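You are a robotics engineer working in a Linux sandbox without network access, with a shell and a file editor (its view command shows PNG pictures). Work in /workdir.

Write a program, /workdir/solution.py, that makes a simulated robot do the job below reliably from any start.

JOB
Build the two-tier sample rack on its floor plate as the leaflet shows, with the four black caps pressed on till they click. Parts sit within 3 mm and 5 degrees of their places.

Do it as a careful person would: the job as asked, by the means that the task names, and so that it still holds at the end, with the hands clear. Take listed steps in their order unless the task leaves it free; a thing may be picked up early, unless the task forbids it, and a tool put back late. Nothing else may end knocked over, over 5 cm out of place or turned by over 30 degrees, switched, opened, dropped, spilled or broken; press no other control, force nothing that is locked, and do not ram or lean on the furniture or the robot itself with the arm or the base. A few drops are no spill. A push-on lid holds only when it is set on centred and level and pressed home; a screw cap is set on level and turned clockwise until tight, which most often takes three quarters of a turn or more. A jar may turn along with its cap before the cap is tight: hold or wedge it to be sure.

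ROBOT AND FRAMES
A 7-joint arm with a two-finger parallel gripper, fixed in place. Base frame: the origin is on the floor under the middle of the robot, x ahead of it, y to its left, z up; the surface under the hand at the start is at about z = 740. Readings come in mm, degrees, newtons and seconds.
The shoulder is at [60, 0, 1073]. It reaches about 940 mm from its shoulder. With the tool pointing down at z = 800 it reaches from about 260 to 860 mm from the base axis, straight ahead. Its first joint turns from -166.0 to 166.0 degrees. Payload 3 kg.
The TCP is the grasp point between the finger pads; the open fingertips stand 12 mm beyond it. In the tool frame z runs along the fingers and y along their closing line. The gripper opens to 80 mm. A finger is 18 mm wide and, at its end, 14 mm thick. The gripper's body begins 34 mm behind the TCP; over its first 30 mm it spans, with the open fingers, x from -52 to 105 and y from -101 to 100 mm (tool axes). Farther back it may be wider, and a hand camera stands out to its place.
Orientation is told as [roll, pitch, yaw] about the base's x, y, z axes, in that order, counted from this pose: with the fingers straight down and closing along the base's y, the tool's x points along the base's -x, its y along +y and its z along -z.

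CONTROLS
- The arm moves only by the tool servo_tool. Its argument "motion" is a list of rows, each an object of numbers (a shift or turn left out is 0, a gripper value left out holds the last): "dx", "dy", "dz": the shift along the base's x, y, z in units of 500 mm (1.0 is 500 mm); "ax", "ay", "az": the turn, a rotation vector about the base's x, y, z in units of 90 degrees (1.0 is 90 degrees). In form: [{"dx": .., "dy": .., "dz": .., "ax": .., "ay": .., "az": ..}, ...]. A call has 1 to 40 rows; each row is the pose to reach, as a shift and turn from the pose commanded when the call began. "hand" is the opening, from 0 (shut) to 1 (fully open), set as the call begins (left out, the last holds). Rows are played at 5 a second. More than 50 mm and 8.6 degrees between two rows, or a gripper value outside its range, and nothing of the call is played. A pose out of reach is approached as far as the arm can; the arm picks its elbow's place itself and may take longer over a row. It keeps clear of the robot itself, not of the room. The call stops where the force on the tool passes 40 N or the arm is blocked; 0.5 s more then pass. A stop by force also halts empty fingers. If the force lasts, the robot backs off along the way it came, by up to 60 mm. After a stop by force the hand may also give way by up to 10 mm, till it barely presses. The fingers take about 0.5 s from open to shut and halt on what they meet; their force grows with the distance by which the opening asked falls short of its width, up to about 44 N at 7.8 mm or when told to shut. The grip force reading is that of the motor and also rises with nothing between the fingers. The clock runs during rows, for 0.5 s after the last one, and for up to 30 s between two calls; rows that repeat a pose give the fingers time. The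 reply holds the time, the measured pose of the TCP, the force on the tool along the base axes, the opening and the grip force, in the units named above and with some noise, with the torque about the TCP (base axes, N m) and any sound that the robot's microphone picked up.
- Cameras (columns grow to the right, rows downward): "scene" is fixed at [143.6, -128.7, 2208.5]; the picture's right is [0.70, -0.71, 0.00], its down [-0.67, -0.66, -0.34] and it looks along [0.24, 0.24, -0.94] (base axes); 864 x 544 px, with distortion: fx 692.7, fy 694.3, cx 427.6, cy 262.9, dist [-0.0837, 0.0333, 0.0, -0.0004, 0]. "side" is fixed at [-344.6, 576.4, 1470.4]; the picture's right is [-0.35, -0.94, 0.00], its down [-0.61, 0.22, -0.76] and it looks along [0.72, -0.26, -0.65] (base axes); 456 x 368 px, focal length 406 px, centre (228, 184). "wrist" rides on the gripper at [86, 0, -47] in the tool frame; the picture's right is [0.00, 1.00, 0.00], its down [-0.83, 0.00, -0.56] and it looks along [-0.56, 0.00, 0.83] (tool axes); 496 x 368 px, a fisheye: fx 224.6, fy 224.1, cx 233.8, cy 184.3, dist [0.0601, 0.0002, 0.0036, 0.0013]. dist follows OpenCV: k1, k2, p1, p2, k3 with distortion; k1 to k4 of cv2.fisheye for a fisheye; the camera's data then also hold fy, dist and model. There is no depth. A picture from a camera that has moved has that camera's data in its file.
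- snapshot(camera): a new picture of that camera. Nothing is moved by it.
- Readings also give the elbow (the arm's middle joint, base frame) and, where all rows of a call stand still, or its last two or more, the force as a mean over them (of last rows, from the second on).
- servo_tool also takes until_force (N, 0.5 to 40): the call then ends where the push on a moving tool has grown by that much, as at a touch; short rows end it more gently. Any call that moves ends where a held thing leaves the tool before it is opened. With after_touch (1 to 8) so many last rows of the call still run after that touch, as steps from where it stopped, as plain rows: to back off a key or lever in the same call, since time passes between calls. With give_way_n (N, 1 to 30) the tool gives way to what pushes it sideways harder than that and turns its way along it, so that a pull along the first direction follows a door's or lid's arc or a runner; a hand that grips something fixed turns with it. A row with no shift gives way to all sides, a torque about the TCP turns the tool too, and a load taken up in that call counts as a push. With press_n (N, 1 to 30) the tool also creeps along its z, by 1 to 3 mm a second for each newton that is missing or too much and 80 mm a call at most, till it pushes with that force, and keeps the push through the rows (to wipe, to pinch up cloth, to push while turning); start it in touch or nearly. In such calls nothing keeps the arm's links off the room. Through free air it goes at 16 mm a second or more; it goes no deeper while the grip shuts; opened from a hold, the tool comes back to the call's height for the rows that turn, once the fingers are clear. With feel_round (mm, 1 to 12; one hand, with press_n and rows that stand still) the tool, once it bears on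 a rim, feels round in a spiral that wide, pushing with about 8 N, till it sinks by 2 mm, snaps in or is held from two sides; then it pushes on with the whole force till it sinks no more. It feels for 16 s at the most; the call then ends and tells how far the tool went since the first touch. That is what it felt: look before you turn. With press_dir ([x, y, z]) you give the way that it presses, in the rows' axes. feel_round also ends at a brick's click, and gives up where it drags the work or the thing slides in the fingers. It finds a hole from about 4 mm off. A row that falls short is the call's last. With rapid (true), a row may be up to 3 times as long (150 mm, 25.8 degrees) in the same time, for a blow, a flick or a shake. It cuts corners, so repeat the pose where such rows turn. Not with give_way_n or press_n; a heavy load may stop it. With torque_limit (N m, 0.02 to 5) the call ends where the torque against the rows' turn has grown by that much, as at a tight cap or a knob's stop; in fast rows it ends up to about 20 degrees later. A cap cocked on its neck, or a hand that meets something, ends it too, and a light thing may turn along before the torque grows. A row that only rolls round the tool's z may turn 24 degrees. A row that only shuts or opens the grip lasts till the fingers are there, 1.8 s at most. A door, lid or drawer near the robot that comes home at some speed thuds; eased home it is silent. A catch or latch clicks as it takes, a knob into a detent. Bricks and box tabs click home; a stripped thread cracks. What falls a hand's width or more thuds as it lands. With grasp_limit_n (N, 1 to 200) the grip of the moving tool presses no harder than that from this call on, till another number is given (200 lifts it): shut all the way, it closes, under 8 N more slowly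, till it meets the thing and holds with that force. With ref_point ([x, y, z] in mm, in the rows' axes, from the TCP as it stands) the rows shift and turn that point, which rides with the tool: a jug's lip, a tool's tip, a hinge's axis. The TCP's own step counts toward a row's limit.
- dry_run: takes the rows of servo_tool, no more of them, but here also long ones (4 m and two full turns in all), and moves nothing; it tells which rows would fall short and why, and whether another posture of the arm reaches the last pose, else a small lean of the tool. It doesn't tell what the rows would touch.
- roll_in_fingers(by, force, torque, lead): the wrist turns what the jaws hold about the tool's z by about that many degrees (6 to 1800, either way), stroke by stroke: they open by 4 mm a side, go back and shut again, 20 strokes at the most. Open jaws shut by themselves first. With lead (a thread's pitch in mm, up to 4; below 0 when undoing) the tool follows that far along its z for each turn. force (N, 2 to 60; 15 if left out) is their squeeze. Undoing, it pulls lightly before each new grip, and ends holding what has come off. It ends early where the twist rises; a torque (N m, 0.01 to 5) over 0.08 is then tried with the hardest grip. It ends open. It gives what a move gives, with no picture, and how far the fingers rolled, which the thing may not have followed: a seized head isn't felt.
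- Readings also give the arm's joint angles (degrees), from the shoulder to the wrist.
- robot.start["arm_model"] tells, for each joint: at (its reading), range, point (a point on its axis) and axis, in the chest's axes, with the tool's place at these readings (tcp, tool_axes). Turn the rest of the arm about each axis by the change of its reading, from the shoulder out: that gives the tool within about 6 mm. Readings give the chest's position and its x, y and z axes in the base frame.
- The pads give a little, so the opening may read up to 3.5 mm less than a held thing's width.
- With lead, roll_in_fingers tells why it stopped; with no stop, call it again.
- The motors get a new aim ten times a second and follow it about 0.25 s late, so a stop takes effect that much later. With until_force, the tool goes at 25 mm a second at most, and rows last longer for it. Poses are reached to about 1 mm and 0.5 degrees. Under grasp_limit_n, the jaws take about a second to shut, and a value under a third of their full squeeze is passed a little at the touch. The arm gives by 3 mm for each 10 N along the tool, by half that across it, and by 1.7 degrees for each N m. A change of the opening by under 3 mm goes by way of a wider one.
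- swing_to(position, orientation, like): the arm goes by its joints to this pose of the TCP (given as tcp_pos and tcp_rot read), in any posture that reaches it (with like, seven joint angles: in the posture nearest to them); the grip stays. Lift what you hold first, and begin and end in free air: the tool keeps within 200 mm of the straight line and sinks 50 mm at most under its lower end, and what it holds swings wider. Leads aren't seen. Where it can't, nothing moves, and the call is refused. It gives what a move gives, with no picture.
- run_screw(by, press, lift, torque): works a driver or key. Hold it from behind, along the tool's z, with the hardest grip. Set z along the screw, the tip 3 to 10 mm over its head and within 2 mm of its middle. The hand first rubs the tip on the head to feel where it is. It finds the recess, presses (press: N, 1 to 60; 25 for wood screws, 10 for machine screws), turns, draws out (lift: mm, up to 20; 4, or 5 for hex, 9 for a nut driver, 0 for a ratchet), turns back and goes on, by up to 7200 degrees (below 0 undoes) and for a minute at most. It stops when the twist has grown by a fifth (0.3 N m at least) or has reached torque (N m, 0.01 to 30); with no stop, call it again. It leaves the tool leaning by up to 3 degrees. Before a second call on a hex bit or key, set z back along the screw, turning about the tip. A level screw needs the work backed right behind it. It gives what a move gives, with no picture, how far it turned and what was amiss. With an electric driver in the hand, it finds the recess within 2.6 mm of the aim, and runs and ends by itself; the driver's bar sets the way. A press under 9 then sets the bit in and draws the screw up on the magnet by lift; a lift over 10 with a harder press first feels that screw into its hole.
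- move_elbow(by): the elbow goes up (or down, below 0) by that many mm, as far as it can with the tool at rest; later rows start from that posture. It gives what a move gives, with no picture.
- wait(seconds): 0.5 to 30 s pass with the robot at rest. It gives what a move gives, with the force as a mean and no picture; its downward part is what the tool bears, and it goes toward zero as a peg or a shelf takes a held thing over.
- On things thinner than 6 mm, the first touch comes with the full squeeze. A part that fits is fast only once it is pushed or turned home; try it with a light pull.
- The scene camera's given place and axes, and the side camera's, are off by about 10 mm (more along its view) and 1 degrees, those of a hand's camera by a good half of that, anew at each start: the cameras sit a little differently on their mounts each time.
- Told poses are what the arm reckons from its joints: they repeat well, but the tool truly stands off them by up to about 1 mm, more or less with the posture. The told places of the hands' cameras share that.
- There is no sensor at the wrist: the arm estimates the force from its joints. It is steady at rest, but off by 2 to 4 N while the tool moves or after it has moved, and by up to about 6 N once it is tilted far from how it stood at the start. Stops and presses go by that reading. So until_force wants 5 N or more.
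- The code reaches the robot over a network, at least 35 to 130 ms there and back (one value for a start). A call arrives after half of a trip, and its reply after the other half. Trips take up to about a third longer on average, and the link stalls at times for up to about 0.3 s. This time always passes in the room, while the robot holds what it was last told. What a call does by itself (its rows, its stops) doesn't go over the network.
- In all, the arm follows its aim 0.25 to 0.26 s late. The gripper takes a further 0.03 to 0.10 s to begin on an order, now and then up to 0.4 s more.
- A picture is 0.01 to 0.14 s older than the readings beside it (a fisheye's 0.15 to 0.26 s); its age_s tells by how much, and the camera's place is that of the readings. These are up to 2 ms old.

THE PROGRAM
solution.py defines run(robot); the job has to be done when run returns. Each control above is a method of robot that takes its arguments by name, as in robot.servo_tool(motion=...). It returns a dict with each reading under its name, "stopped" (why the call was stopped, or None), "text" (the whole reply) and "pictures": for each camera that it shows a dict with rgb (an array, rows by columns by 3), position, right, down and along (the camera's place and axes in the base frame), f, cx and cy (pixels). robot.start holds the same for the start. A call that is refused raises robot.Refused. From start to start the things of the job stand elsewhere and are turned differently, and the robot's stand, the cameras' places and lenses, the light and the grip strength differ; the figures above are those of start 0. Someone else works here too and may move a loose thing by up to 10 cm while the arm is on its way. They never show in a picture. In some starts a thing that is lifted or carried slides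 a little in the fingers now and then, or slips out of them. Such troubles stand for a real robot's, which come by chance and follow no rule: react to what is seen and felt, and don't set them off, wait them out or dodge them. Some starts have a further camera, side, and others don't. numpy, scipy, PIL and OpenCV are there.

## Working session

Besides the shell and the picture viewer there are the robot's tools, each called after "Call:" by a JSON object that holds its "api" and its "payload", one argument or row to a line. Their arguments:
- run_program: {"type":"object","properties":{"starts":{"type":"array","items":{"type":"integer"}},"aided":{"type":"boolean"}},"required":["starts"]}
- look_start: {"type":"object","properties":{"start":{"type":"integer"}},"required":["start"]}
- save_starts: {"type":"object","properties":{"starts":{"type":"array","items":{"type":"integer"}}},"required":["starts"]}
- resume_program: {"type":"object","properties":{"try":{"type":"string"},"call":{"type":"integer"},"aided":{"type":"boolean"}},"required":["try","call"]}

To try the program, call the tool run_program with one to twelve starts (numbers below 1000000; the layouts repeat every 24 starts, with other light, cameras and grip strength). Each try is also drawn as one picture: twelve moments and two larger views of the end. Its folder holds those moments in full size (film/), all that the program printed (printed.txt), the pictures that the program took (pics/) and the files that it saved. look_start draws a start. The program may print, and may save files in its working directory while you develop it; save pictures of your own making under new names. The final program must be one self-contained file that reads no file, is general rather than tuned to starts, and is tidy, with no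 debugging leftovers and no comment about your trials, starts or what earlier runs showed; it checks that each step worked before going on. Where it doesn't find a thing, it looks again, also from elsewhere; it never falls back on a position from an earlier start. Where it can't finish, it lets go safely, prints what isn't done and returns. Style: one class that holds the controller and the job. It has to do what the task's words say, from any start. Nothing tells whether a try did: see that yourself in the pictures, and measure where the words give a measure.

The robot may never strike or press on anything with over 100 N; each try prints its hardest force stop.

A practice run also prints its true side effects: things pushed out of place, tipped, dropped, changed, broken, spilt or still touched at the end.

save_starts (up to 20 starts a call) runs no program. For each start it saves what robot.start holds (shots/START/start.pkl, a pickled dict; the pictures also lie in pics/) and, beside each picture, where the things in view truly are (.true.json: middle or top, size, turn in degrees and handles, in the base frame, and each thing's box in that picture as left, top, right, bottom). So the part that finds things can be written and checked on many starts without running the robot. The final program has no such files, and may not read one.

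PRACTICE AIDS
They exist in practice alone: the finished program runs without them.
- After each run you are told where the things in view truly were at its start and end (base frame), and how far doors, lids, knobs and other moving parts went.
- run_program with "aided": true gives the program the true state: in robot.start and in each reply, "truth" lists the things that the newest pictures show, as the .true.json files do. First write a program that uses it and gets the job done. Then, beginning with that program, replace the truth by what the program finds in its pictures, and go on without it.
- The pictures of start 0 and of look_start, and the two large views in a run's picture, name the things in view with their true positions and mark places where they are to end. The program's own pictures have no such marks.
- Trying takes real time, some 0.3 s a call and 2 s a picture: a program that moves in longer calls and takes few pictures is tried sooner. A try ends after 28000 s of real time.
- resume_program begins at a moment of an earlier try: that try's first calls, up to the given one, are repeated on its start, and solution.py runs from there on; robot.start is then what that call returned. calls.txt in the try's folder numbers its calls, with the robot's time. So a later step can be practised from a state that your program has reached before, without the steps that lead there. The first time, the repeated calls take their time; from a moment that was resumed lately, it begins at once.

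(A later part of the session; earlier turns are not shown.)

```bash
cd /workdir && cat src/a_geom.py src/b_parts.py
```

```text
"""Builds the two-tier sample rack on its floor plate.

Parts are found by fitting their shapes to pictures of the wrist camera. Lengths are in mm,
angles in degrees, and poses are 4 x 4 matrices in the base frame unless told otherwise.
"""
import heapq
from functools import lru_cache
from itertools import islice, product
from types import SimpleNamespace

import cv2
import numpy as np
from scipy import ndimage
from scipy.spatial import ConvexHull, cKDTree
from scipy.spatial.transform import Rotation


# ---------------------------------------------------------------- poses

def shift(x=0.0, y=0.0, z=0.0):
    pose = np.eye(4)
    pose[:3, 3] = x, y, z
    return pose


def turn(x=0.0, y=0.0, z=0.0):
    """The pose that turns by this rotation vector."""
    pose = np.eye(4)
    pose[:3, :3] = cv2.Rodrigues(np.radians([x, y, z]).astype(float))[0]
    return pose


def inverse(pose):
    out = np.eye(4)
    out[:3, :3] = pose[:3, :3].T
    out[:3, 3] = -pose[:3, 3] @ pose[:3, :3]
    return out


def apply(pose, points):
    return np.asarray(points) @ pose[:3, :3].T + pose[:3, 3]


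def nudge(pose, step, pivot):
    """The pose shifted by step[:3] and turned by step[3:] about the pivot."""
    return shift(*(pivot + step[:3])) @ turn(*step[3:]) @ shift(*-pivot) @ pose


def turn_between(start, end):
    """The rotation vector that takes one pose's axes to the other's."""
    return Rotation.from_matrix(end[:3, :3] @ start[:3, :3].T).as_rotvec(degrees=True)


def heading(vector):
    return np.degrees(np.arctan2(vector[1], vector[0]))


def tilt(pose):
    return np.degrees(np.arccos(np.clip(pose[..., 2, 2], -1, 1)))


def wrap(angle, middle=0.0):
    return (angle - middle + 180) % 360 - 180 + middle


def norm(vectors):
    return np.linalg.norm(vectors, axis=-1)


def unit(vectors):
    return vectors / (norm(vectors)[..., None] + 1e-12)


def dot(one, other):
    return np.einsum('...i,...i', one, other)


def across(vectors, axis):
    """The directions of the vectors' parts at right angles to the axis."""
    return unit(vectors - dot(vectors, axis)[..., None] * axis)


# ---------------------------------------------------------------- shapes

def block(x, y, *sections):
    """Corners of a stack of rectangles (z, half x, half y) centred on x, y."""
    return np.array([(x + i * half_x, y + j * half_y, z) for z, half_x, half_y in sections
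                     for i in (-1, 1) for j in (-1, 1)], float)


def box(x, y, z):
    return np.array(list(product(x, y, z)), float)


def rod(x, y, *sections, sides=20):
    """Corners of a stack of circles (z, radius) centred on x, y."""
    angles = np.arange(sides) * 2 * np.pi / sides
    return np.array([(x + r * np.cos(a), y + r * np.sin(a), z) for z, r in sections for a in angles])


def make_shape(pieces, spacing=2.5):
    """A union of convex pieces (colour, corners): their planes, and points along their edges."""
    planes, samples = [], []
    for number, (_, corners) in enumerate(pieces):
        hull = ConvexHull(corners)
        planes.append(np.unique(hull.equations.round(4), axis=0))
        normals = hull.equations[:, :3]
        for i, k in product(range(len(normals)), range(3)):
            j = hull.neighbors[i, k]
            if j > i and normals[i] @ normals[j] < 0.9999:
                a, b = corners[np.delete(hull.simplices[i], k)]
                count = max(1, round(norm(b - a) / spacing))
                samples += [np.r_[a + (b - a) * (n + 0.5) / count, unit(b - a), normals[i], normals[j], number]
                            for n in range(count)]
    samples = np.array(samples)
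    corners = np.vstack([piece[1] for piece in pieces])
    middle = (corners.min(0) + corners.max(0)) / 2
    return SimpleNamespace(
        planes=np.vstack(planes), firsts=np.cumsum([0] + [len(p) for p in planes[:-1]]),
        colours=np.array([piece[0] for piece in pieces]), corners=corners, middle=middle,
        radius=norm(corners - middle).max(), points=samples[:, :3], along=samples[:, 3:6],
        faces=(samples[:, 6:9], samples[:, 9:12]), piece=samples[:, 12].astype(int))


def distance(shape, points):
    """About how far points, given in the shape's frame, lie outside it."""
    heights = shape.planes[:, :3] @ points.T + shape.planes[:, 3:]
    return np.maximum.reduceat(heights, shape.firsts).min(0)


def cast(shape, pose, eye, rays):
    """How far unit rays from the eye go till they meet the shape, and the colour they meet."""
    back = inverse(pose)
    eye, rays = apply(back, eye), rays @ pose[:3, :3]
    depth, colour = np.full(len(rays), np.inf), np.full(len(rays), -1)
    to_middle = shape.middle - eye
    near = to_middle @ to_middle - np.maximum(rays @ to_middle, 0) ** 2 < shape.radius ** 2
    if near.any():
        slope = shape.planes[:, :3] @ rays[near].T
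        reach = -(shape.planes[:, :3] @ eye + shape.planes[:, 3])[:, None] / (slope + 1e-12)
        enter = np.maximum.reduceat(np.where(slope < 0, reach, 0), shape.firsts)
        leave = np.minimum.reduceat(np.where(slope < 0, np.inf, reach), shape.firsts)
        enter[(enter >= leave) | (enter <= 0)] = np.inf
        depth[near] = enter.min(0)
        colour[near] = np.where(np.isfinite(depth[near]), shape.colours[enter.argmin(0)], -1)
    return depth, colour


def cast_all(bodies, eye, rays):
    """Like cast, for the nearest of several bodies (shape, pose)."""
    depth, colour = np.full(len(rays), np.inf), np.full(len(rays), -1)
    for shape, pose in bodies:
        own_depth, own_colour = cast(shape, pose, eye, rays)
        colour = np.where(own_depth < depth, own_colour, colour)
        depth = np.minimum(depth, own_depth)
    return depth, colour


# ---------------------------------------------------------------- the kit and the hand

BENCH, BLUE, ORANGE, YELLOW, BLACK, GREY, SLATE, WHITE, WOOD, STEEL = range(10)
BENCH_Z = 740.0
PLATE_TOP, HOLDER_TOP = 11.0, 15.0
POST_X, POST_Y, RACK_Y, PIN_Y = 110.0, 50.0, 10.0, -70.0
TIER, POCKET_FLOOR, SLOT_PITCH = 100.0, 68.0, 58.0
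PIN_TOP, SPIGOT_HEIGHT, CAP_HEIGHT = 33.0, 20.0, 24.0


def spigot(x, y, z):
    return STEEL, block(x, y, (z, 6, 6), (z + 14, 6, 6), (z + SPIGOT_HEIGHT, 3.5, 3.5))


def plate_pieces():
    pieces = [(SLATE, box((-140, 140), (-85, 85), (3, PLATE_TOP))),
              (WHITE, box((-56, 56), (-80, -62), (PLATE_TOP, PLATE_TOP + 0.3)))]
    for x in (-POST_X, POST_X):
        pieces += [spigot(x, RACK_Y + y, PLATE_TOP) for y in (-POST_Y, POST_Y)]
        pieces.append((STEEL, rod(x, PIN_Y, (PLATE_TOP, 5), (PIN_TOP, 5), sides=8)))
    return pieces


def frame_pieces():
    """An end frame stands on z = 0 with its posts along y and its pockets toward +x."""
    brace = apply(shift(0, 0, 56) @ turn(-60.7), rod(0, 0, (-47, 2.5), (47, 2.5), sides=6))
    pieces = [(BLUE, brace)] + [(BLUE, box((-6, 6), (-42, 42), z)) for z in ((16.5, 30.5), (82, 96))]
    for y in (-POST_Y, POST_Y):
        pieces += [(BLUE, block(0, y, (0, 8.8, 8.8), (TIER, 8.8, 8.8))), spigot(0, y, TIER),
                   (BLUE, box((8.5, 22), (y - 9.5, y + 9.5), (65, POCKET_FLOOR)))]
        pieces += [(BLUE, box((8.5, 22), (y + 7 * side, y + 9.5 * side), (67, 79))) for side in (-1, 1)]
    return pieces


def beam_pieces():
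    ribs = [slot * SLOT_PITCH + side for slot in (-1, 0, 1) for side in (-17, 17)]
    return [(ORANGE, block(0, 0, (0, 97, 5), (3, 99.7, 6), (18, 99.7, 6)))] + [
        (ORANGE, block(x, 0, (17.5, 3.2, 5.9), (23, 0.7, 3.5))) for x in ribs]


def bar_pieces():
    return [(GREY, box((-13, 13), (-56, 56), (15.8, 16))), (STEEL, box((-12.9, 12.9), (-55.9, 55.9), (13.5, 15.8))),
            (STEEL, box((-12, 12), (-42, 42), (0, 13.5)))]


def bollard_pieces():
    bands = [(YELLOW, 0, 12), (BLACK, 12, 18), (YELLOW, 18, 30), (BLACK, 30, 36)]
    return [(colour, rod(0, 0, (low, 10), (high, 10))) for colour, low, high in bands] + [
        (YELLOW, rod(0, 0, (36, 10), (42.5, 10), (46, 6)))]


def holder_pieces():
    return [(WOOD, box((-120, 120), (-70, 70), (0, HOLDER_TOP)))]


def leaflet_pieces():
    """The leaflet leans back, toward +y, on a prop."""
    return [(WHITE, apply(turn(-30), box((-210, 210), (0, 2), (2, 305)))),
            (STEEL, np.vstack([box((-205, 205), (8, 240), [0]), box((-205, 205), [155], [255])]))]


SHAPES = {
    'plate': make_shape(plate_pieces(), 4), 'frame': make_shape(frame_pieces(), 3),
    'beam': make_shape(beam_pieces(), 2), 'bar': make_shape(bar_pieces(), 2),
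    'bollard': make_shape(bollard_pieces(), 2),
    'cap': make_shape([(BLACK, block(0, 0, (0, 9.3, 9.3), (CAP_HEIGHT, 9.3, 9.3)))], 1.5),
    'holder': make_shape(holder_pieces(), 4), 'leaflet': make_shape(leaflet_pieces(), 6),
}
KIT = {'frame': 4, 'beam': 4, 'bar': 6, 'bollard': 2, 'cap': 4}
# The turns in which a thing can come to rest; in the first it is upright.
RESTS = {
    'frame': [turn(), turn(0, -90), turn(0, 79), turn(0, 90), turn(0, 101), turn(0, -79), turn(0, -101),
              turn(9), turn(-9), turn(0, 25), turn(0, -25), turn(90), turn(-90)],
    'beam': [turn(), turn(90)], 'bar': [turn(), turn(0, 90), turn(0, 180)],
    'bollard': [turn(), turn(0, 90), turn(0, 180)], 'cap': [turn(), turn(0, 90)],
}


@lru_cache(maxsize=None)
def hand_shape(opening):
    """The gripper and its camera in the tool frame."""
    pieces = [block(0, 0, (-34, 18, 101), (-70, 28, 104), (-100, 32, 104)), box((-52, -20), (-14, 14), (-100, -38)),
              box((72, 106), (-14, 14), (-75, -42)), box((0, 100), (-8, 8), (-125, -62)),
              box((-25, 25), (-90, 90), (-160, -100)), rod(0, 0, (-100, 50), (-290, 60), sides=8)]
    for side in (-1, 1):
        inner = side * opening / 2
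        pieces += [box((-9, 9), (inner, inner + side * 14.5), (-7, 12)),
                   np.vstack([box((-9, 9), (inner + side * 9, inner + side * 15), [-7]),
                              box((-11, 11), (inner + side * 9, inner + side * 26.5), (-34, -26))])]
    return make_shape([(STEEL, piece) for piece in pieces], 6)
```

```bash
cd /workdir && cat src/g_plan.py
```

```text
# ---------------------------------------------------------------- the arm

UP, DOWN = np.array([0.0, 0.0, 1.0]), turn(0, 180)
SHOULDER = np.array([60.0, 0.0, 1073.0])
UPPER_ARM, FOREARM, WRIST_BACK, WRIST_ASIDE = 326.6, 392.8, 210.0, 88.0
UPPER_ARM_KINK, FOREARM_KINK, MID_YAW = 14.6, 12.1, 45.0


def tool_pose(reading):
    pose = shift(*reading['tcp_pos'])
    pose[:3, :3] = Rotation.from_euler('xyz', reading['tcp_rot'], degrees=True).as_matrix()
    return pose @ DOWN


def polar(tool):
    """A tool pose as seen from the shoulder: radius, bearing, height, two leans and yaw."""
    offset = tool[:2, 3] - SHOULDER[:2]
    local = turn(0, 0, -heading(offset)) @ tool @ DOWN
    lean = unit(np.cross(UP, local[:3, 2])) * tilt(local)
    yaw = wrap(heading((turn(*-lean) @ local)[:3, 0]), posture(tool).twist)
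    return np.r_[norm(offset), heading(offset), tool[2, 3], lean[:2], yaw]


def from_polar(radius, bearing, z, lean_aside=0.0, lean_inward=0.0, yaw=0.0):
    return (shift(*SHOULDER[:2]) @ turn(0, 0, bearing) @ shift(radius, 0, z)
            @ turn(lean_aside, lean_inward) @ turn(0, 0, yaw) @ DOWN)


def span(tools):
    """How near the wrist can be to the shoulder at these tool poses."""
    behind = tools[..., :3, 3] - WRIST_BACK * tools[..., :3, 2] - SHOULDER
    return norm(behind - WRIST_ASIDE * across(behind, tools[..., :3, 2]))


def corner_angle(one, other, opposite):
    """The angle between two sides of a triangle."""
    return np.degrees(np.arccos(np.clip((one ** 2 + other ** 2 - opposite ** 2) / (2 * one * other), -1, 1)))


def posture(tools):
    """With the elbow on top: the wrist as seen from the shoulder, the axes of the forearm and of the wrist's
    hinge, and how far the wrist is bent and the tool twisted."""
    axis = tools[..., :3, 2]
    behind = tools[..., :3, 3] - WRIST_BACK * axis - SHOULDER
    aside = ahead = unit(np.cross(axis, np.cross(UP, behind)))
    for _ in range(3):
        wrist = behind - WRIST_ASIDE * aside
        dip = np.radians(corner_angle(norm(wrist), FOREARM, UPPER_ARM) + FOREARM_KINK)[..., None]
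        forearm = np.cos(dip) * unit(wrist) - np.sin(dip) * across(UP, unit(wrist))
        aside = across(forearm + 0.6 * ramp(dot(forearm, axis), 0.8, 0.95)[..., None] * ahead, axis)
    bend = heading([dot(forearm, axis), dot(forearm, aside) * np.sign(dot(aside, ahead))])
    twist = wrap(heading([-dot(aside, tools[..., :3, 0]), -dot(aside, tools[..., :3, 1])]), MID_YAW)
    return SimpleNamespace(wrist=wrist, forearm=forearm, hinge=np.cross(aside, axis), bend=bend, twist=twist)


def joint_angles(tool):
    arm = posture(tool)
    left = unit(np.cross(UP, arm.wrist))
    upper = heading([arm.wrist[2], norm(arm.wrist[:2])]) - corner_angle(norm(arm.wrist), UPPER_ARM, FOREARM)
    elbow = 180 - corner_angle(UPPER_ARM, FOREARM, norm(arm.wrist)) + UPPER_ARM_KINK + FOREARM_KINK
    roll = heading([left @ arm.hinge, np.cross(left, arm.hinge) @ arm.forearm])
    return np.array([heading(arm.wrist), upper - UPPER_ARM_KINK, 0, elbow, roll, arm.bend, -arm.twist])


def strain(tools):
    """How awkward these tool poses are for the arm; infinite where they are out of reach."""
    arm, length, lean = posture(tools), span(tools), 180 - tilt(tools)
    twist = abs(arm.twist - MID_YAW)
    cost = (lean / 30 + 0.3 * ramp(length, 230, 185) + 0.3 * ramp(length, 690, 716) + 0.4 * ramp(twist, 120, 158)
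            + ramp(lean, 15, 30) * (2 * ramp(arm.bend, 35, 10) + ramp(twist, 120, 158)))
    possible = (185 < length) & (length < 716) & (lean < 62) & (twist < 158) & (arm.bend > np.minimum(lean - 20, 10))
    return np.where(possible & (arm.bend < 170), cost, np.inf)


def into_reach(tool, nearest=208):
    """The pose, moved toward the robot or away from it till it is well within reach."""
    outward = unit(tool[:2, 3] - SHOULDER[:2])
    for _ in range(100):
        length = span(tool)
        if nearest < length < 712:
            break
        tool = shift(*outward * (4 if length < 400 else -4)) @ tool
    return tool


def arm_balls(tool):
    """The middles and radii of balls that make up the wrist and the forearm, which bulges along the wrist's hinge."""
    arm = posture(tool)
    balls = np.array([(back, 0, 60) for back in (0, 60, 120, 180, 240)] + [(0, 82, 50), (60, 85, 40), (120, 70, 45)])
    return SHOULDER + arm.wrist + balls[:, :2] @ [-arm.forearm, arm.hinge], balls[:, 2]


# ---------------------------------------------------------------- room

AMPLE = 12.0


def obstacles(bodies):
    """The points along the bodies' edges, and the bodies that have wide faces."""
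    points = np.vstack([apply(pose, shape.points) for shape, pose in bodies])
    cells = np.round(points / 2.5).astype(int) @ (1, 2000, 4000000)
    return SimpleNamespace(points=points[np.unique(cells, return_index=True)[1]],
                           boards=[(shape, pose) for shape, pose in bodies if shape.radius > 120])


def near_to(points, corners):
    """Those of the points that lie near the box round the corners."""
    return points[((points > corners.min(0) - AMPLE) & (points < corners.max(0) + AMPLE)).all(1)]


def room(shape, poses, around):
    """About the least gap, up to an ample one, that a shape keeps from the obstacles in these poses."""
    points, gap = near_to(around.points, np.vstack([apply(pose, shape.corners) for pose in poses])), AMPLE
    for pose in poses:
        gap = distance(shape, near_to(apply(inverse(pose), points), shape.corners)).min(initial=gap)
        for board, at in around.boards:
            gap = distance(board, near_to(apply(inverse(at) @ pose, shape.points), board.corners)).min(initial=gap)
        if gap < 0:
            break
    return gap


def hand_room(tool, opening, around):
    """The least gap that the hand and the arm have at this pose, and the hand as it draws back or rises from there."""
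    hand = hand_shape(round(opening))
    if apply(tool, hand.corners)[:, 2].min() < BENCH_Z + 1.5:
        return 0.0
    middles, radii = arm_balls(tool)
    high = around.points[around.points[:, 2] > middles[:, 2].min() - 90]
    gaps = [norm(high[:, None] - middles).min(0, initial=np.inf)]
    gaps += [distance(board, apply(inverse(at), middles)) for board, at in around.boards]
    poses = [tool @ shift(0, 0, -length) for length in (0, 8, 20, 35, 55, 80, 110, 150, 200, 260)]
    poses += [shift(0, 0, length) @ tool for length in (10, 25, 45, 70, 100, 140, 190) if tilt(tool) < 175]
    return min((np.min(gaps, axis=0) - radii).min() - 10, room(hand, poses, around))


def is_covered(kind, pose, bodies):
    """Whether one of the bodies lies over a part."""
    points = apply(pose, SHAPES[kind].points[::2])
    eye = points.mean(0) + 1e5 * UP
    return (cast_all(bodies, eye, unit(points - eye))[0] < norm(points - eye) - 3).mean() > 0.06


# ---------------------------------------------------------------- grasps

RELEASE = 9.0
# The turns in which a part is set down on its way to standing upright, the last stage first.
# A cap that is set on its edge and a bar that is set on its end tip over to upright.
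STAGES = {
    'frame': [[turn()], [turn(0, -90), turn(0, 79)]],
    'beam': [[turn()], [turn(0, 90)], [turn(90), turn(-90)]],
    'bar': [[turn(), turn(90)], [turn(0, 180)], [turn(0, 90), turn(0, -90)]],
    'bollard': [[turn()], [turn(0, 90)], [turn(0, 180)]],
    'cap': [[turn(), turn(0, 15)], [turn(0, 90), turn(0, 105)], [turn(0, 180)]],
}


def holds(kind):
    """Where the fingers can close on a part: point, closing axis, width and cost. A cost over 1 is no hold to build with."""
    if kind == 'frame':
        return ([((0, y, 89), 0, 12, abs(y) / 80) for y in (0, -12, 12, -24, 24)]
                + [((0, y, z), axis, 17.6, 1.2) for y in (-POST_Y, POST_Y) for z in range(10, 96, 6) for axis in (0, 1)])
    if kind == 'beam':
        return ([((x, 0, 12), 1, 12, abs(abs(x) - 20) / 70) for x in range(-60, 61, 20)]
                + [((x, 0, 9), 1, 12, 1.6) for x in (-85, 85)]
                + [((x, y, 9), 2, 18, 1.2 + abs(x) / 100) for x in (0, -50, 50, -58, 58, -85, 85) for y in (-3, 3)])
    if kind == 'bar':
        return [((x, y, z), axis, width, cost + abs(y) / 40) for y in (0, -15, 15, -30, 30, -45, 45)
                for x, z, axis, width, cost in ((0, 11.5, 0, 26, 0), (0, 6, 0, 24, 1.2), (-4, 8, 2, 16, 1.2), (4, 8, 2, 16, 1.2))]
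    if kind == 'bollard':
        return [((0, 0, z), 1, 20, abs(z - 34) / 50) for z in (12, 17, 22, 28, 34)]
    return [((0, 0, z), 1, 19, 0) for z in (9, 15)]


@lru_cache(maxsize=None)
def grasps(kind):
    """The poses of the tool in a part's frame in which it can hold the part, with the openings that fit round it."""
    shape, found = SHAPES[kind], []
    pad, part = box(np.linspace(-8, 8, 5), [0], np.linspace(-6, 11, 8)), obstacles([(shape, np.eye(4))])
    for (point, axis, width, cost), flip, lean, back in product(holds(kind), (0, 180), range(0, 360, 15), range(0, 13, 3)):
        closing = [turn(0, 0, 90), turn(), turn(90)][axis] @ turn(0, 0, flip)
        pose = shift(*point) @ closing @ turn(0, lean) @ DOWN @ shift(0, 0, -back)
        layers = pad + np.outer([1.5 - width / 2, width / 2 - 1.5, -0.6 - width / 2, width / 2 + 0.6], (0, 1, 0))[:, None]
        shares = (distance(shape, apply(pose, layers.reshape(-1, 3))) < 0).reshape(4, -1).mean(1)
        if shares[:2].min() > 0.2 and not shares[2:].any():
            openings = [width + spare for spare in (18, 10) if room(hand_shape(round(width + spare)), [pose], part) > 1.5]
            if width + 10 in openings:
                found.append(SimpleNamespace(pose=pose, width=width, openings=openings, exact=cost < 1 and tilt(pose) > 148,
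                                             cost=cost + back / 30 + ramp(shares[:2].min(), 0.5, 0.1)))
    return found


def on_bench(kind, spots, rests):
    """Poses of a part on these spots of the bench, in these turns and facing every way."""
    shape = SHAPES[kind]
    rests = [rest @ shift(*-shape.middle) for rest in rests]
    return [shift(*spot - UP * apply(rest, shape.corners)[:, 2].min()) @ turn(0, 0, yaw) @ rest
            for spot, rest, yaw in product(spots, rests, range(0, 360, 30))]


def pose_costs(tools, tried):
    """The strain of tool poses, more for those that were tried before, and their twists."""
    costs, twists = np.full(tools.shape[:-2], np.inf), np.zeros(tools.shape[:-2])
    above = (tilt(tools) > 118) & ((tools[..., 2, :3] @ hand_shape(20).corners.T).min(-1) + tools[..., 2, 3] > BENCH_Z + 2)
    costs[above] = strain(tools[above]) + sum(0.7 * (abs(tools[above] - pose) < (0.3, 0.3, 0.3, 10)).all((1, 2)) for pose in tried)
    twists[above] = posture(tools[above]).twist
    return costs, twists


def plan_transfer(kind, pose, ends, bodies, tried=(), exact=False, accept=lambda end: True):
    """The best way to take a part from its pose and to set it down in one of the ends, or None.

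    It is made of a grasp, the tool's pose when it takes the part, the hand's opening before that, and the end.
    """
    options, around = [grasp for grasp in grasps(kind) if grasp.exact or not exact], obstacles(bodies)
    takes, puts = (np.array(poses)[:, None] @ [grasp.pose for grasp in options] for poses in (like_poses(kind, pose), ends))
    (take_cost, take_twist), (put_cost, put_twist) = pose_costs(takes, tried), pose_costs(puts, tried)
    costs = (np.array([grasp.cost for grasp in options]) + take_cost[:, None] + put_cost
             + (abs(take_twist[:, None] - put_twist) + abs(put_twist - MID_YAW)) / 900 + tilt(np.array(ends))[:, None] / 20)
    openings, checked = {}, set()

    def tightness(tool, opening):
        gap = hand_room(tool, opening, around)
        return 1.5 * ramp(gap, AMPLE, 2) ** 2 if gap > 2 else np.inf

    while costs.min() < np.inf:
        start, end, number = np.unravel_index(costs.argmin(), costs.shape)
        grasp = options[number]
        if (start, number) not in openings:
            cost, openings[start, number] = min((tightness(takes[start, number], opening) + 0.1 * rank, opening)
                                                for rank, opening in enumerate(grasp.openings))
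            costs[start, :, number] += cost
        elif (end, number) not in checked:
            checked.add((end, number))
            costs[:, end, number] += tightness(puts[end, number], grasp.width + RELEASE)
        elif accept(ends[end]):
            return SimpleNamespace(grasp=grasp, tool=takes[start, number], opening=openings[start, number],
                                   end=ends[end], cost=costs[start, end, number])
        else:
            costs[:, end] = np.inf
    return None


def plan_aside(kind, pose, spots, bodies, tried=()):
    """A transfer to one of the spots that stands a part upright, or else brings it a stage nearer to that."""
    around, later = obstacles(bodies), []

    def accept(end):
        return room(SHAPES[kind], [end], around) > 8 and (not later or plan_transfer(kind, end, later, bodies))

    for rests in STAGES[kind]:
        plan = plan_transfer(kind, pose, on_bench(kind, spots, rests), bodies, tried, accept=accept)
        if plan:
            return plan
        later = on_bench(kind, spots, rests)
    return None


def plan_lift(kind, pose, bodies):
    """The best way just to lift a part out from between the bodies, or None."""
    return None if is_covered(kind, pose, bodies) else plan_transfer(kind, pose, like_poses(kind, shift(0, 0, 1) @ pose), bodies)


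# ---------------------------------------------------------------- routes

def height_map(things, held):
    """The heights that a travelling hand has to clear, in cells of 10 mm round the robot. A loose frame may have been moved."""
    frames_known = sum(thing.kind == 'frame' for thing in things) == KIT['frame']
    heights = np.full((300, 300), BENCH_Z + (45 if frames_known else 130), np.float32)
    for thing in (thing for thing in things if thing is not held):
        points = apply(thing.pose, SHAPES[thing.kind].points)
        margin = 11 if thing.kind == 'frame' and thing.place is None else 3
        for top in np.linspace(points[:, 2].max(), BENCH_Z, 12 if thing.kind == 'leaflet' else 1):
            upper = points[points[:, 2] > (top - 30 if thing.kind == 'leaflet' else 0)]
            hull = cv2.convexHull((upper[:, 1::-1] / 10 + 150).astype(np.int32))
            stamp = cv2.fillConvexPoly(np.zeros_like(heights), hull, float(top))
            heights = np.maximum(heights, cv2.polylines(stamp, [hull], True, float(top), 2 * margin + 1))
    return heights


def lift_needed(heights, tool, carried):
    """How far the tool has to rise for the arm, the hand and what it carries (points in the tool frame) to pass."""
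    middles, radii = arm_balls(tool)
    skin = middles[:, None] + radii[:, None, None] * box((-2, -1, 0, 1, 2), (-2, -1, 0, 1, 2), [-1])
    points = np.vstack([apply(tool, carried), skin.reshape(-1, 3)])
    cells = np.clip(points[:, :2] / 10 + 150, 0, 299).astype(int)
    return max(0.0, (heights[cells[:, 0], cells[:, 1]] + 15 - points[:, 2]).max())


def route(start, goal, heights, carried):
    """Poses that lead round the robot from start to goal, over everything in between."""
    one, two = polar(start), polar(goal)
    count = int(max(abs(two - one) / (25, 2.5, 60, 7, 7, 7))) + 2
    steps = np.linspace(one, two, count)
    for step, _ in product(steps, range(2)):
        step[2] += lift_needed(heights, into_reach(from_polar(*step)), carried)
    levels = ndimage.maximum_filter1d(steps[:, 2], 3)
    steps[:, 2] = np.minimum(np.maximum.accumulate(levels), np.maximum.accumulate(levels[::-1])[::-1])
    steps = np.vstack([np.linspace(one, steps[0], 5)[1:], steps[1:-1], np.linspace(steps[-1], two, 5)[:-1]])
    return [into_reach(from_polar(*step)) for step in steps] + [goal]


def viewpoint(camera_in_tool, target, side, slope, reach):
    """The tool pose in which the wrist camera looks down at the target from that side of the robot's bearing."""
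    yaw = heading(target - SHOULDER) + side
    tool = turn(0, 0, yaw) @ turn(0, slope - 90 + tilt(camera_in_tool)) @ DOWN
    return into_reach(shift(*target - apply(tool @ camera_in_tool, (0, 0, reach))) @ tool, 265)


def spaced(start, poses, stride):
    """Poses along the lines from start through these poses, at most a stride and 8 degrees apart."""
    corners = [start] + list(poses)
    legs = [np.r_[b[:3, 3] - a[:3, 3], turn_between(a, b)] for a, b in zip(corners, corners[1:])]
    marks = np.cumsum([0] + [max(norm(leg[:3]) / stride, norm(leg[3:]) / min(8, stride), 1e-6) for leg in legs])
    stops = np.interp(np.linspace(0, marks[-1], int(np.ceil(marks[-1])) + 1)[1:], marks, range(len(marks))) - 1e-9
    return [nudge(corners[int(at)], legs[int(at)] * (at % 1), corners[int(at)][:3, 3]) for at in stops]
```

```bash
cd /workdir && cat src/c_view.py src/d_colour.py src/e_fit.py src/f_find.py
```

```text
# ---------------------------------------------------------------- pictures

def camera_pose(picture):
    left, _, right = np.linalg.svd(np.array([picture['right'], picture['down'], picture['along']], float).T)
    pose = shift(*picture['position'])
    pose[:3, :3] = left @ right
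    return pose


def make_lens(picture):
    """The camera's lens, as a table of the radius in the picture against the angle off its axis."""
    k = np.r_[picture.get('dist', []), np.zeros(5)]
    if picture.get('model') == 'fisheye':
        angles = np.linspace(0, 1.4, 700)
        radii = angles * np.polyval([k[3], k[2], k[1], k[0], 1], angles ** 2)
    else:
        angles = np.linspace(0, 1.0, 700)
        radii = np.tan(angles) * np.polyval([k[4], k[1], k[0], 1], np.tan(angles) ** 2)
    lens = SimpleNamespace(angles=angles, radii=radii, centre=np.array([picture['cx'], picture['cy']]),
                           focal=np.array([picture['f'], picture.get('fy', picture['f'])]))
    flat = (np.dstack(np.indices(picture['rgb'].shape[:2])[::-1]) - lens.centre) / lens.focal
    off_axis = np.interp(norm(flat), radii, angles)
    lens.rays = np.dstack([unit(flat) * np.sin(off_axis)[..., None], np.cos(off_axis)])
    lens.field, lens.bench = off_axis < 1.03, bench_tone([picture['rgb']])
    return lens


def project(view, points):
    local = (points - view.pose[:3, 3]) @ view.pose[:3, :3]
    across = np.hypot(local[:, 0], local[:, 1]) + 1e-9
    radius = np.interp(np.arctan2(across, local[:, 2]), view.lens.angles, view.lens.radii)
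    return local[:, :2] * (radius / across)[:, None] * view.lens.focal + view.lens.centre


def sample(image, pixels):
    """The image's values at these pixels; 0 outside it."""
    count = pixels[..., 0].size
    grid = np.zeros(((count // 256 + 1) * 256, 2), np.float32)
    grid[:count] = pixels.reshape(-1, 2)
    values = cv2.remap(image, grid.reshape(-1, 256, 2), None, cv2.INTER_LINEAR)
    return values.reshape(len(grid), -1)[:count].reshape(pixels.shape[:-1] + image.shape[2:])


def ramp(values, zero, one):
    return np.clip((values - zero) / (one - zero), 0, 1)


def clear_of_hand(lens, camera_in_tool, opening, margin):
    """The pixels that neither the fingers nor the gripper's body cover."""
    rays = lens.rays[::2, ::2]
    depth, _ = cast(hand_shape(round(opening)), inverse(camera_in_tool), np.zeros(3), rays.reshape(-1, 3))
    covered = (np.isfinite(depth) & (depth > 30)).reshape(rays.shape[:2]).astype(np.uint8)
    covered = cv2.resize(covered, lens.field.shape[::-1], interpolation=cv2.INTER_NEAREST)
    return cv2.dilate(covered, np.ones((2 * margin + 1,) * 2, np.uint8)) == 0


def make_view(picture, lens, pose, clear):
    valid = cv2.erode((lens.field & clear).astype(np.uint8), np.ones((5, 5), np.uint8), borderValue=0)
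    rgb = cv2.GaussianBlur(np.asarray(picture['rgb'], np.float32), (0, 0), 0.6)
    return SimpleNamespace(lens=lens, pose=pose, rgb=rgb, valid=valid.astype(np.float32), colours=classify(rgb, lens.bench))


def tones(rgb):
    """Red against green, blue against green, and green, as logarithms."""
    red, green, blue = np.moveaxis(np.log(np.asarray(rgb, np.float32) + 8), -1, 0)
    return np.array([red - green, blue - green, green])


def bench_tone(images):
    """The tones of the bench top, the commonest bright tan in these images: it tells the colour cast."""
    rgb = np.vstack([cv2.blur(np.asarray(image, np.float32), (3, 3))[::3, ::3].reshape(-1, 3) for image in images])
    found = tones(rgb[(rgb[:, 1] > 0.6 * np.percentile(rgb[:, 1], 85)) & (rgb[:, 0] < 250)])
    found = found[:, (found[0] > 0) & (found[0] < 0.4) & (found[1] > -0.7) & (found[1] < -0.24)]
    return np.median(found, axis=1) if found.shape[1] > 200 else np.array([0.17, -0.4, 5.1])


def classify(rgb, bench):
    """For each colour of the kit, how well each pixel matches it, from 0 to 1."""
    warm, cool, light = tones(rgb) - (bench - (0.17, -0.4, 0)).astype(np.float32)[:, None, None]
    redder, bluer = warm - 0.17 + 0.055 * light, cool + 0.4 - 0.17 * light
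    neutral = ramp(cool - warm, -0.42, -0.25) * ramp(cool - warm, 0.15, 0.03)
    match = np.zeros((STEEL,) + light.shape, np.float32)
    match[BLUE] = ramp(cool + 0.3 * warm, 0.1, 0.25)
    match[ORANGE] = ramp(warm + 0.22 * cool, 0.2, 0.32) * ramp(light + warm, -1.9, -1.5)
    match[YELLOW] = ramp(cool + 2 * warm, 0.2, -0.15) * ramp(cool, -0.7, -0.95) * ramp(warm + 0.1 * light, 0.12, 0.22)
    match[BENCH] = ramp(abs(redder), 0.075, 0.04) * ramp(abs(bluer), 0.17, 0.1) * ramp(light, -1.2, -0.7)
    match[WOOD] = ramp(redder, 0.04, 0.08) * ramp(light, -1.5, -1.1) * (1 - match[ORANGE]) * (1 - match[YELLOW])
    match[BLACK] = np.maximum(ramp(light, -0.7, -1.7), neutral * ramp(light, -0.15, -0.4))
    match[BLACK] *= 1 - match[[BLUE, ORANGE, YELLOW]].max(0)
    match[GREY] = ramp(bluer, 0.12, 0.2) * ramp(cool - warm, 0.12, 0.02) * ramp(light, -1.3, -0.6) * ramp(warm, 0.2, 0.1)
    match[WHITE] = ramp(bluer, 0.08, 0.16) * ramp(cool - warm, 0, -0.1) * ramp(light, -1.2, -0.5) * ramp(warm, 0.2, 0.1)
    match[SLATE] = np.maximum(ramp(cool - warm, -0.1, 0.05) * ramp(light, 0, -0.2), 0.5 * ramp(light, -1.1, -1.6))
    match[SLATE] *= 1 - match[BLUE]
    return match


# ---------------------------------------------------------------- fitting shapes to pictures

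LEVEL = (8, 8, 0.01, 0.005, 0.005, 10)


def outline(view, shape, pose, others):
    """The points where the shape's coloured pieces end in this view, unless something hides them."""
    eye, axes = view.pose[:3, 3], pose[:3, :3]
    sight = shape.points - apply(inverse(pose), eye)
    facing = [dot(face, sight) for face in shape.faces]
    index = np.flatnonzero((facing[0] * facing[1] < 0) & (shape.colours[shape.piece] != STEEL))
    index = index[sample(view.valid, project(view, apply(pose, shape.points[index]))) > 0.99]
    points, along = apply(pose, shape.points[index]), shape.along[index] @ axes.T
    outward = unit(np.cross(along, points - eye))
    outward *= np.sign(dot(outward @ axes, shape.faces[0][index] + shape.faces[1][index]))[:, None]
    colours, depth = shape.colours[shape.piece[index]], norm(points - eye)
    pixel = (depth / view.lens.focal[0])[:, None]
    rays = np.vstack([unit(points + outward * pixel * step - eye) for step in (0.15, 2.5)])
    met, met_colour = (a.reshape(2, -1) for a in cast_all([(shape, pose)] + others, eye, rays))
    keep = (met > depth - 4).all(0) & (met_colour != colours).all(0)
    points, along, outward = points[keep], along[keep], outward[keep]
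    pixels = project(view, points)
    tangents = (project(view, points + 0.1 * along) - pixels) * 10
    normals = unit(tangents[:, ::-1] * (1, -1))
    scale = dot(project(view, points + 0.1 * outward) - pixels, normals) * 10
    return SimpleNamespace(points=points, pixels=pixels, normals=normals * np.sign(scale)[:, None],
                           gain=outward * abs(scale)[:, None], colours=colours[keep],
                           share=np.minimum(norm(tangents), 1.5))


def match_edges(view, shape, pose, others, reach):
    """The outline, with the offset (pixels) to the picture's best edge for each point and the trust in it."""
    line = outline(view, shape, pose, others)
    steps = np.arange(-reach - 2, reach + 2.1, 0.5)
    grid = line.pixels[:, None] + line.normals[:, None] * steps[:, None]
    sideways = line.normals[:, None, ::-1] * (1, -1)
    rgb = sum(sample(view.rgb, grid + sideways * k) for k in (-1, 0, 1)) / 3
    own = np.zeros(grid.shape[:2])
    for colour in set(line.colours):
        own[line.colours == colour] = sample(view.colours[colour], grid[line.colours == colour])
    slope = norm(rgb[:, 4:-2] - rgb[:, 2:-4])
    before, peak, after = slope[:, :-2], slope[:, 1:-1], slope[:, 2:]
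    seen = sample(view.valid, grid[:, 4:-4])
    trust = ramp(own[:, :-8] - 0.8 * own[:, 8:], 0.05, 0.5) * ramp(peak, 2, 8) * (peak >= before) * (peak > after) * seen
    best = np.arange(len(grid)), (trust * np.sqrt(peak) * np.exp(-0.7 * (steps[4:-4] / reach) ** 2)).argmax(1)
    fraction = (before[best] - after[best]) / np.minimum(before[best] - 2 * peak[best] + after[best], -1e-6) / 2
    line.offset, line.trust = steps[4:-4][best[1]] + 0.5 * np.clip(fraction, -1, 1), trust[best]
    return line


def edge_rows(line, pivot, axes):
    """How each offset changes with a shift along and a turn about these axes through the pivot."""
    return np.hstack([line.gain @ axes, np.radians(np.cross(line.points - pivot, line.gain) @ axes)])


def solve_edges(rows, lines, reach, drift, slack):
    """The step that best cancels the offsets, ignoring stray edges and keeping drift + step within its slack."""
    offsets = np.concatenate([line.offset for line in lines])
    trust = np.concatenate([line.trust * line.share for line in lines])
    step, stiffness = np.zeros(rows.shape[1]), 1 / np.square(slack)
    for width in (0.8, 0.4, 0.25, 0.25):
        weighted = rows.T * trust / (1 + ((offsets - rows @ step) / (width * reach)) ** 2) ** 2
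        step = np.linalg.solve(weighted @ rows + np.diag(stiffness), weighted @ offsets - stiffness * drift)
    return step


def support(lines):
    """The share of the outlines that lies on edges of the pictures; the worst direction counts extra."""
    share = np.concatenate([line.share for line in lines])
    found = share * np.concatenate([line.trust * ramp(abs(line.offset), 1.8, 0.8) for line in lines])
    overall = found.sum() / (share.sum() + 4)
    facing = (unit(np.vstack([line.gain[:, :2] for line in lines])) @ rod(0, 0, (0, 1), sides=12)[:6, :2].T) ** 4
    return 0.7 * overall + 0.3 * ((found @ facing + 3 * overall) / (share @ facing + 3)).min()


def fit_group(views, bodies, slack, others, reaches, axes, pivot):
    """The common move that puts the bodies' outlines on the views' edges, and their support then.

    slack tells how far they may be expected to shift along and turn about the axes.
    """
    def match_all(move, reach):
        moved = [(shape, move @ pose) for shape, pose in bodies]
        return [match_edges(view, *body, moved[:number] + moved[number + 1:] + list(others), reach)
                for view in views for number, body in enumerate(moved)]

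    move, drift = np.eye(4), np.zeros(6)
    for reach in reaches:
        lines = match_all(move, reach)
        rows = np.vstack([edge_rows(line, pivot + axes @ drift[:3], axes) for line in lines])
        drift += solve_edges(rows, lines, reach, drift, slack)
        move = nudge(np.eye(4), np.r_[axes @ drift[:3], axes @ drift[3:]], pivot)
    return move, support(match_all(move, 2))


def fit(views, shape, start, slack, others=(), reaches=(6, 4, 3, 2, 2), axes=np.eye(3), pivot=None):
    """The pose near start at which the shape's outline lies on the views' edges, and its support."""
    pivot = apply(start, shape.middle) if pivot is None else pivot
    move, quality = fit_group(views, [(shape, start)], slack, others, reaches, axes, pivot)
    return move @ start, quality


def fit_mount(views, bodies, reaches):
    """Fits the camera's error on its mount along with the level poses of the bodies (shape, pose).

    The views are corrected. Gives the correction and the poses.
    """
    count = len(bodies)
    slack = np.r_[8, 8, 8, 1, 1, 1, np.tile([30, 30, 0.05, 0.01, 0.01, 5], count)]
    drift, correction, bodies = np.zeros(len(slack)), np.eye(4), list(bodies)
    for reach in reaches:
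        lines, rows = [], []
        for (number, (shape, pose)), view in product(enumerate(bodies), views):
            lines.append(match_edges(view, shape, pose, bodies[:number] + bodies[number + 1:], reach))
            rows.append(np.zeros((len(lines[-1].points), len(slack))))
            rows[-1][:, :6] = -edge_rows(lines[-1], view.pose[:3, 3], view.pose[:3, :3])
            rows[-1][:, 6 * number + 6:6 * number + 12] = edge_rows(lines[-1], pose[:3, 3], np.eye(3))
        step = solve_edges(np.vstack(rows), lines, reach, drift, slack)
        drift += step
        change = shift(*step[:3]) @ turn(*step[3:6])
        correction = correction @ change
        for view in views:
            view.pose = view.pose @ change
        bodies = [(shape, nudge(pose, own, pose[:3, 3])) for (shape, pose), own in zip(bodies, step[6:].reshape(-1, 6))]
    return correction, [pose for _, pose in bodies]


# ---------------------------------------------------------------- finding things

CELL = 4.0
# The support from which a thing counts as seen.
SURE = {'plate': 0.5, 'frame': 0.55, 'beam': 0.6, 'bar': 0.6, 'bollard': 0.36, 'cap': 0.58}


def ground_grid(centre, radius, z):
    """The points of a level square grid, by x and y."""
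    offsets = np.arange(-radius, radius + 1, CELL)
    x, y = np.meshgrid(centre[0] + offsets, centre[1] + offsets, indexing='ij')
    return np.dstack([x, y, np.full_like(x, z)])


def colour_sums(views, points, colours):
    """For each point, the number of views that show it, and the sum of each colour's match there."""
    sums = np.zeros((len(colours) + 1, points[..., 0].size), np.float32)
    for view in views:
        pixels = project(view, points.reshape(-1, 3))
        for total, image in zip(sums, [view.valid] + [view.colours[colour] * view.valid for colour in colours]):
            total += sample(image, pixels)
    return sums.reshape((-1,) + points.shape[:-1])


def find_board(views, kind, centre, radius):
    """The rough pose of the patch of bench that looks most like the plate, the holder or the leaflet's foot."""
    shape = SHAPES[kind]
    half_x, half_y, top = shape.corners[:8].max(0)
    x, y, _ = np.moveaxis(ground_grid((0, 0), 240, 0), -1, 0)
    inner, outer = ((abs(x) < half_x + rim) & (abs(y) < half_y + rim) for rim in (0, 20))
    if kind == 'leaflet':
        inner, outer, top = inner & (y > 0) & (y < 30), outer & (abs(y) < 30), 0
    kernel = (inner / inner.sum() - 0.9 * outer / outer.sum()).astype(np.float32)
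    grid = ground_grid(centre, radius, BENCH_Z + top)
    seen, own, bench = colour_sums(views, grid, [shape.colours[0], BENCH])
    evidence = (own - bench) / (own + bench + 0.2 * seen + 0.3)
    middle, best = (len(grid) - 1) / 2, (-np.inf, None)
    for yaw in range(0, 360, 3):
        turned = cv2.warpAffine(evidence, cv2.getRotationMatrix2D((middle, middle), -yaw, 1), evidence.shape)
        _, score, _, (column, row) = cv2.minMaxLoc(cv2.filter2D(turned, -1, kernel, borderType=cv2.BORDER_CONSTANT))
        if score > best[0]:
            best = score, turn(0, 0, yaw) @ shift((row - middle) * CELL, (column - middle) * CELL)
    return shift(*grid.mean((0, 1))[:2], BENCH_Z) @ best[1]


def label_forward(views, plate):
    """The plate's pose, turned so that its label lies where the views show it."""
    def whiteness(pose):
        return colour_sums(views, apply(pose, box(range(-50, 51, 5), (-76, -71, -66), [PLATE_TOP])), [WHITE])[1].sum()
    return max(plate, plate @ turn(0, 0, 180), key=whiteness)


def find_bench(views, centre):
    """The corners of the bench top."""
    grid = ground_grid(centre, 800, BENCH_Z)
    seen, bench = colour_sums(views, grid, [BENCH])
    labels, _ = ndimage.label(ndimage.binary_opening(bench > np.maximum(1.5, 0.5 * seen), iterations=2))
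    top = grid[labels == np.bincount(labels.ravel())[1:].argmax() + 1]
    return cv2.boxPoints(cv2.minAreaRect(top[:, :2].astype(np.float32)))


def find_clutter(views, bench, bodies):
    """Points of the bench that are covered by something other than these bodies."""
    grid = ground_grid(bench.mean(0), 760, BENCH_Z + 2)
    seen, bare = colour_sums(views, grid, [BENCH])
    points = grid[ndimage.binary_opening((bare < 0.15 * seen + 0.1) & (inside_by(bench, grid) > 15), iterations=2)]
    for shape, pose in bodies:
        points = points[distance(shape, apply(inverse(pose), points)) > 25]
    return points


def inside_by(corners, points):
    """How far points lie inside the rectangle with these corners."""
    sides = corners[[1, 3]] - corners[0]
    return (norm(sides) / 2 - abs((points[..., :2] - corners.mean(0)) @ unit(sides).T)).min(-1)


def carve(views, centre, radius, height, bench):
    """A grid over the bench that tells for each colour how sure the views are that a cell is filled with it."""
    ground = ground_grid(centre, radius, BENCH_Z + CELL / 2)
    size = ground.shape[:2] + (int(height / CELL),)
    cells = np.argwhere(np.broadcast_to((inside_by(bench, ground) > 8)[..., None], size))
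    empty = np.zeros(len(cells), np.float32)
    for view in views:
        empty += colour_sums([view], ground[0, 0] + cells * CELL, [BENCH])[1]
        cells, empty = cells[empty < 1.5 + 0.2 * len(views)], empty[empty < 1.5 + 0.2 * len(views)]
    colours = [BLUE, ORANGE, YELLOW, GREY, BLACK, WHITE]
    seen, *sums = colour_sums(views, ground[0, 0] + cells * CELL, colours)
    filled = {}
    for colour, own in zip(colours, sums):
        hidden = np.minimum(sum(total for total in sums[:4] if total is not own), seen - own)
        filled[colour] = np.full(size, -0.5, np.float32)
        filled[colour][tuple(cells.T)] = np.maximum((2 * own + hidden - seen) / (seen - 0.7 * hidden + 0.7), -0.5)
    return SimpleNamespace(origin=ground[0, 0], filled=filled, floor=np.zeros(size[:2]))


@lru_cache(maxsize=None)
def probes(kind):
    """Points well spread through a thing's main colour, and points just outside the thing."""
    shape, random = SHAPES[kind], np.random.default_rng(0)
    inner = []
    for number in np.flatnonzero(shape.colours == shape.colours[0]):
        edge = shape.points[shape.piece == number]
        inner.append(edge[random.integers(len(edge), size=(len(edge), 2))].mean(1) * 0.9 + edge.mean(0) * 0.1)
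    outer = random.uniform(shape.corners.min(0) - 10, shape.corners.max(0) + 10, (6000, 3))
    spread = []
    for points, count in ((np.vstack(inner), 72), (outer[abs(distance(shape, outer) - 8) < 2], 48)):
        chosen, gaps = [], norm(points - points.mean(0))
        for _ in range(count):
            chosen.append(points[gaps.argmax()])
            gaps = np.minimum(gaps, norm(points - chosen[-1]))
        spread.append(np.array(chosen))
    return spread


def guess_poses(space, kind, count):
    """The resting poses, all unlike, in which a thing best matches the filled cells of its colour."""
    shape, (core, halo) = SHAPES[kind], probes(kind)
    filled = space.filled[shape.colours[0]]
    seeds = np.argwhere(filled > 0.25)
    seeds = seeds[seeds[:, 2] * CELL < space.floor[seeds[:, 0], seeds[:, 1]] + shape.corners[:, 2].max() + 8]
    seeds = seeds[np.random.default_rng(0).permutation(len(seeds))[:9000]]
    thick = core[distance(shape, core) <= np.percentile(distance(shape, core), 30)]
    anchor = thick[norm(thick - shape.middle).argmin()]
    strides = np.array(filled.strides) // filled.itemsize

    def values(places, points):
        offsets = np.round(points / CELL).astype(int)
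        levels = np.clip(places[:, 2:] + offsets[:, 2], 0, filled.shape[2] - 1)
        return filled.take((places[:, :2] @ strides[:2])[:, None] + offsets[:, :2] @ strides[:2] + levels, mode='clip')

    def match(places, pose, points):
        around = values(places, apply(pose, halo[:points * 2 // 3]))
        return values(places, apply(pose, core[:points])).mean(1) - 0.7 * np.maximum(around, 0).mean(1)

    guesses = []
    for rest, yaw in product(RESTS[kind], range(0, 360, 6)):
        pose = turn(0, 0, yaw) @ rest @ shift(*-anchor)
        foot = (seeds[:, 2] + 0.5) * CELL + apply(pose, shape.corners)[:, 2].min()
        borne = (foot > -CELL) & (foot < space.floor[seeds[:, 0], seeds[:, 1]] + 2 * CELL)
        places, foot = seeds[borne], foot[borne]
        hanging = 0.004 * np.clip(foot, 0, 25)
        best = np.argsort(hanging - match(places, pose, 14))[:400]
        scores = match(places[best], pose, len(core)) - hanging[best]
        places, scores = places[best[np.argsort(-scores)]], -np.sort(-scores)
        apart = np.sort(np.unique(places[:, :2] // 8 @ strides[:2], return_index=True)[1])
        guesses += [(scores[i], shift(*space.origin + places[i] * CELL) @ pose) for i in apart[:count] if scores[i] > 0.08]
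    chosen, spots = [], 0
    for _, pose in sorted(guesses, key=lambda guess: -guess[0]):
        near = [other for other in chosen if norm(apply(pose, shape.middle) - apply(other, shape.middle)) < 40]
        alike = [other for other in near if abs(tilt(pose) - tilt(other)) < 45]
        if (near or spots < count) and len(alike) < 1 + (kind == 'frame') and all(pose_gap(kind, pose, other) > 25 for other in alike):
            chosen.append(pose)
            spots += not near
    return chosen


def like_poses(kind, pose):
    """All poses in which a part is the same as in this one."""
    step = {'beam': 180, 'bar': 180, 'cap': 90, 'bollard': 15}.get(kind, 360)
    return [pose @ turn(0, 0, angle) for angle in range(0, 360, step)]


def pose_gap(kind, one, other):
    """How far the farthest corner of a part has to go from one pose to the other."""
    corners = SHAPES[kind].corners * ((0, 0, 1) if kind == 'bollard' else 1)
    return min(norm(apply(pose, corners) - apply(other, corners)).max() for pose in like_poses(kind, one)[:4])


def gap_below(kind, pose, others):
    """How far a part is from the nearest thing that could bear it."""
    points = apply(pose, SHAPES[kind].points)
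    return min([points[:, 2].min() - BENCH_Z] + [distance(shape, apply(inverse(at), points)).min() for shape, at in others])


def set_level(kind, pose, height):
    """The nearest pose in which a part lies flat on a surface this high over the bench."""
    shape = SHAPES[kind]
    up = pose[:3, abs(pose[2, :3]).argmax()]
    error = Rotation.align_vectors([(0, 0, np.sign(up[2]))], [up])[0].as_rotvec(degrees=True)
    level = nudge(pose, np.r_[0, 0, 0, error], apply(pose, shape.middle))
    return shift(0, 0, BENCH_Z + height - apply(level, shape.corners)[:, 2].min()) @ level


def settle(views, kind, guess, others):
    """Fits a loose part. Where it may as well lie flat on the bench, the plate or the holder, it is set so."""
    shape = SHAPES[kind]
    middle = apply(guess, shape.middle)
    others = [(s, at) for s, at in others if norm(apply(at, s.middle) - middle) < s.radius + shape.radius + 150]
    lean = {'frame': (8, 8), 'beam': (0.1, 3), 'bar': (3, 0.1)}.get(kind, (0.1, 0.1))
    axes = guess[:3, :3] if kind == 'frame' else turn(0, 0, heading(guess[:3, 0]))[:3, :3]
    pose, quality = fit(views, shape, guess, (8, 8, 4, *lean, 10), others, (6, 4, 3, 2), axes)
    for height in (0, PLATE_TOP, HOLDER_TOP):
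        level = set_level(kind, pose, height)
        if pose_gap(kind, pose, level) < 9 and abs(gap_below(kind, level, others)) < 2:
            level, level_quality = fit(views, shape, level, LEVEL, others, (3, 2))
            if level_quality > quality - (0.05 if kind == 'frame' else 0.15):
                return level, max(quality, level_quality)
    return pose, quality


def other_rests(kind, pose):
    """The poses that a part in this pose is most easily mistaken for."""
    shape = SHAPES[kind]
    if kind == 'frame':
        return [pose @ shift(0, 0, 50) @ turn(*axis) @ shift(0, 0, -50) for axis in 180 * np.eye(3)]
    foot = apply(pose, shape.corners)[:, 2].min()
    axes = {'beam': [0], 'bar': [1]}.get(kind, [0, 1])
    poses = [pose @ shift(*shape.middle) @ turn(*angle * np.eye(3)[axis]) @ shift(*-shape.middle)
             for axis in axes for angle in (90, 180, 270)]
    poses += [pose @ shift(x) for x in (-24, -12, 12, 24) if kind == 'beam']
    return [shift(0, 0, foot - apply(other, shape.corners)[:, 2].min()) @ other for other in poses]


def clear_space(space, kind, pose):
    """Empties the cells that a thing which is known accounts for."""
    shape = SHAPES[kind]
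    corners = (apply(pose, shape.corners) - space.origin) / CELL
    low = np.maximum(corners.min(0) - 3, 0).astype(int)
    high = np.minimum(corners.max(0) + 4, space.filled[BLUE].shape).astype(int)
    if (high > low).all():
        cells = np.indices(high - low).reshape(3, -1).T + low
        gaps = distance(shape, apply(inverse(pose), space.origin + cells * CELL))
        if kind != 'leaflet':
            np.maximum.at(space.floor, tuple(cells[gaps < 10, :2].T), min(HOLDER_TOP if kind == 'plate' else np.inf,
                                                                         corners[:, 2].max() * CELL))
        for colour, filled in space.filled.items():
            own = tuple(cells[gaps < (7 if colour in shape.colours or kind == 'leaflet' else 1)].T)
            filled[own] = np.minimum(filled[own], -0.1)


def overlaps(kind, pose, others):
    """Whether a good deal of a part would lie within other bodies."""
    core = apply(pose, probes(kind)[0])
    return any((distance(shape, apply(inverse(at), core)) < 0).mean() > 0.2 for shape, at in others)


def find(views, space, kind, count, others):
    """The poses of up to count parts of a kind, besides the bodies (shape, pose) that are known."""
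    def rating(result):
        pose, quality = result
        return quality - 0.03 * max(0, abs(gap_below(kind, pose, others)) - 3) - 0.05 * (tilt(pose) > 45)

    found, others = [], list(others)
    for _ in range(3):
        guesses = guess_poses(space, kind, 2 * (count - len(found)) + (8 if kind == 'cap' else 3)) if len(found) < count else []
        if kind == 'cap':
            guesses += [set_level(kind, shift(*apply(guess, SHAPES[kind].middle)) @ turn(0, 0, yaw), 0)
                        for guess in guesses for yaw in (0, 30, 60)]
        for result in sorted((settle(views, kind, guess, others) for guess in guesses), key=rating, reverse=True):
            if len(found) < count and rating(result) > 0.7 * SURE[kind] and not overlaps(kind, result[0], others):
                result = max((settle(views, kind, guess, others) for guess in [result[0]] + other_rests(kind, result[0])),
                             key=rating)
                find.log.append((kind, [round(float(rating(result)), 2)], result[0][:3, 3].round().tolist()))  # DEV
                if rating(result) > SURE[kind] and not overlaps(kind, result[0], others):
                    found.append(result[0])
                    others.append((SHAPES[kind], result[0]))
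                    clear_space(space, kind, result[0])
            elif rating(result) < 0.5 * SURE[kind]:
                clear_space(space, kind, result[0])
    return found


find.log = []  # DEV
```

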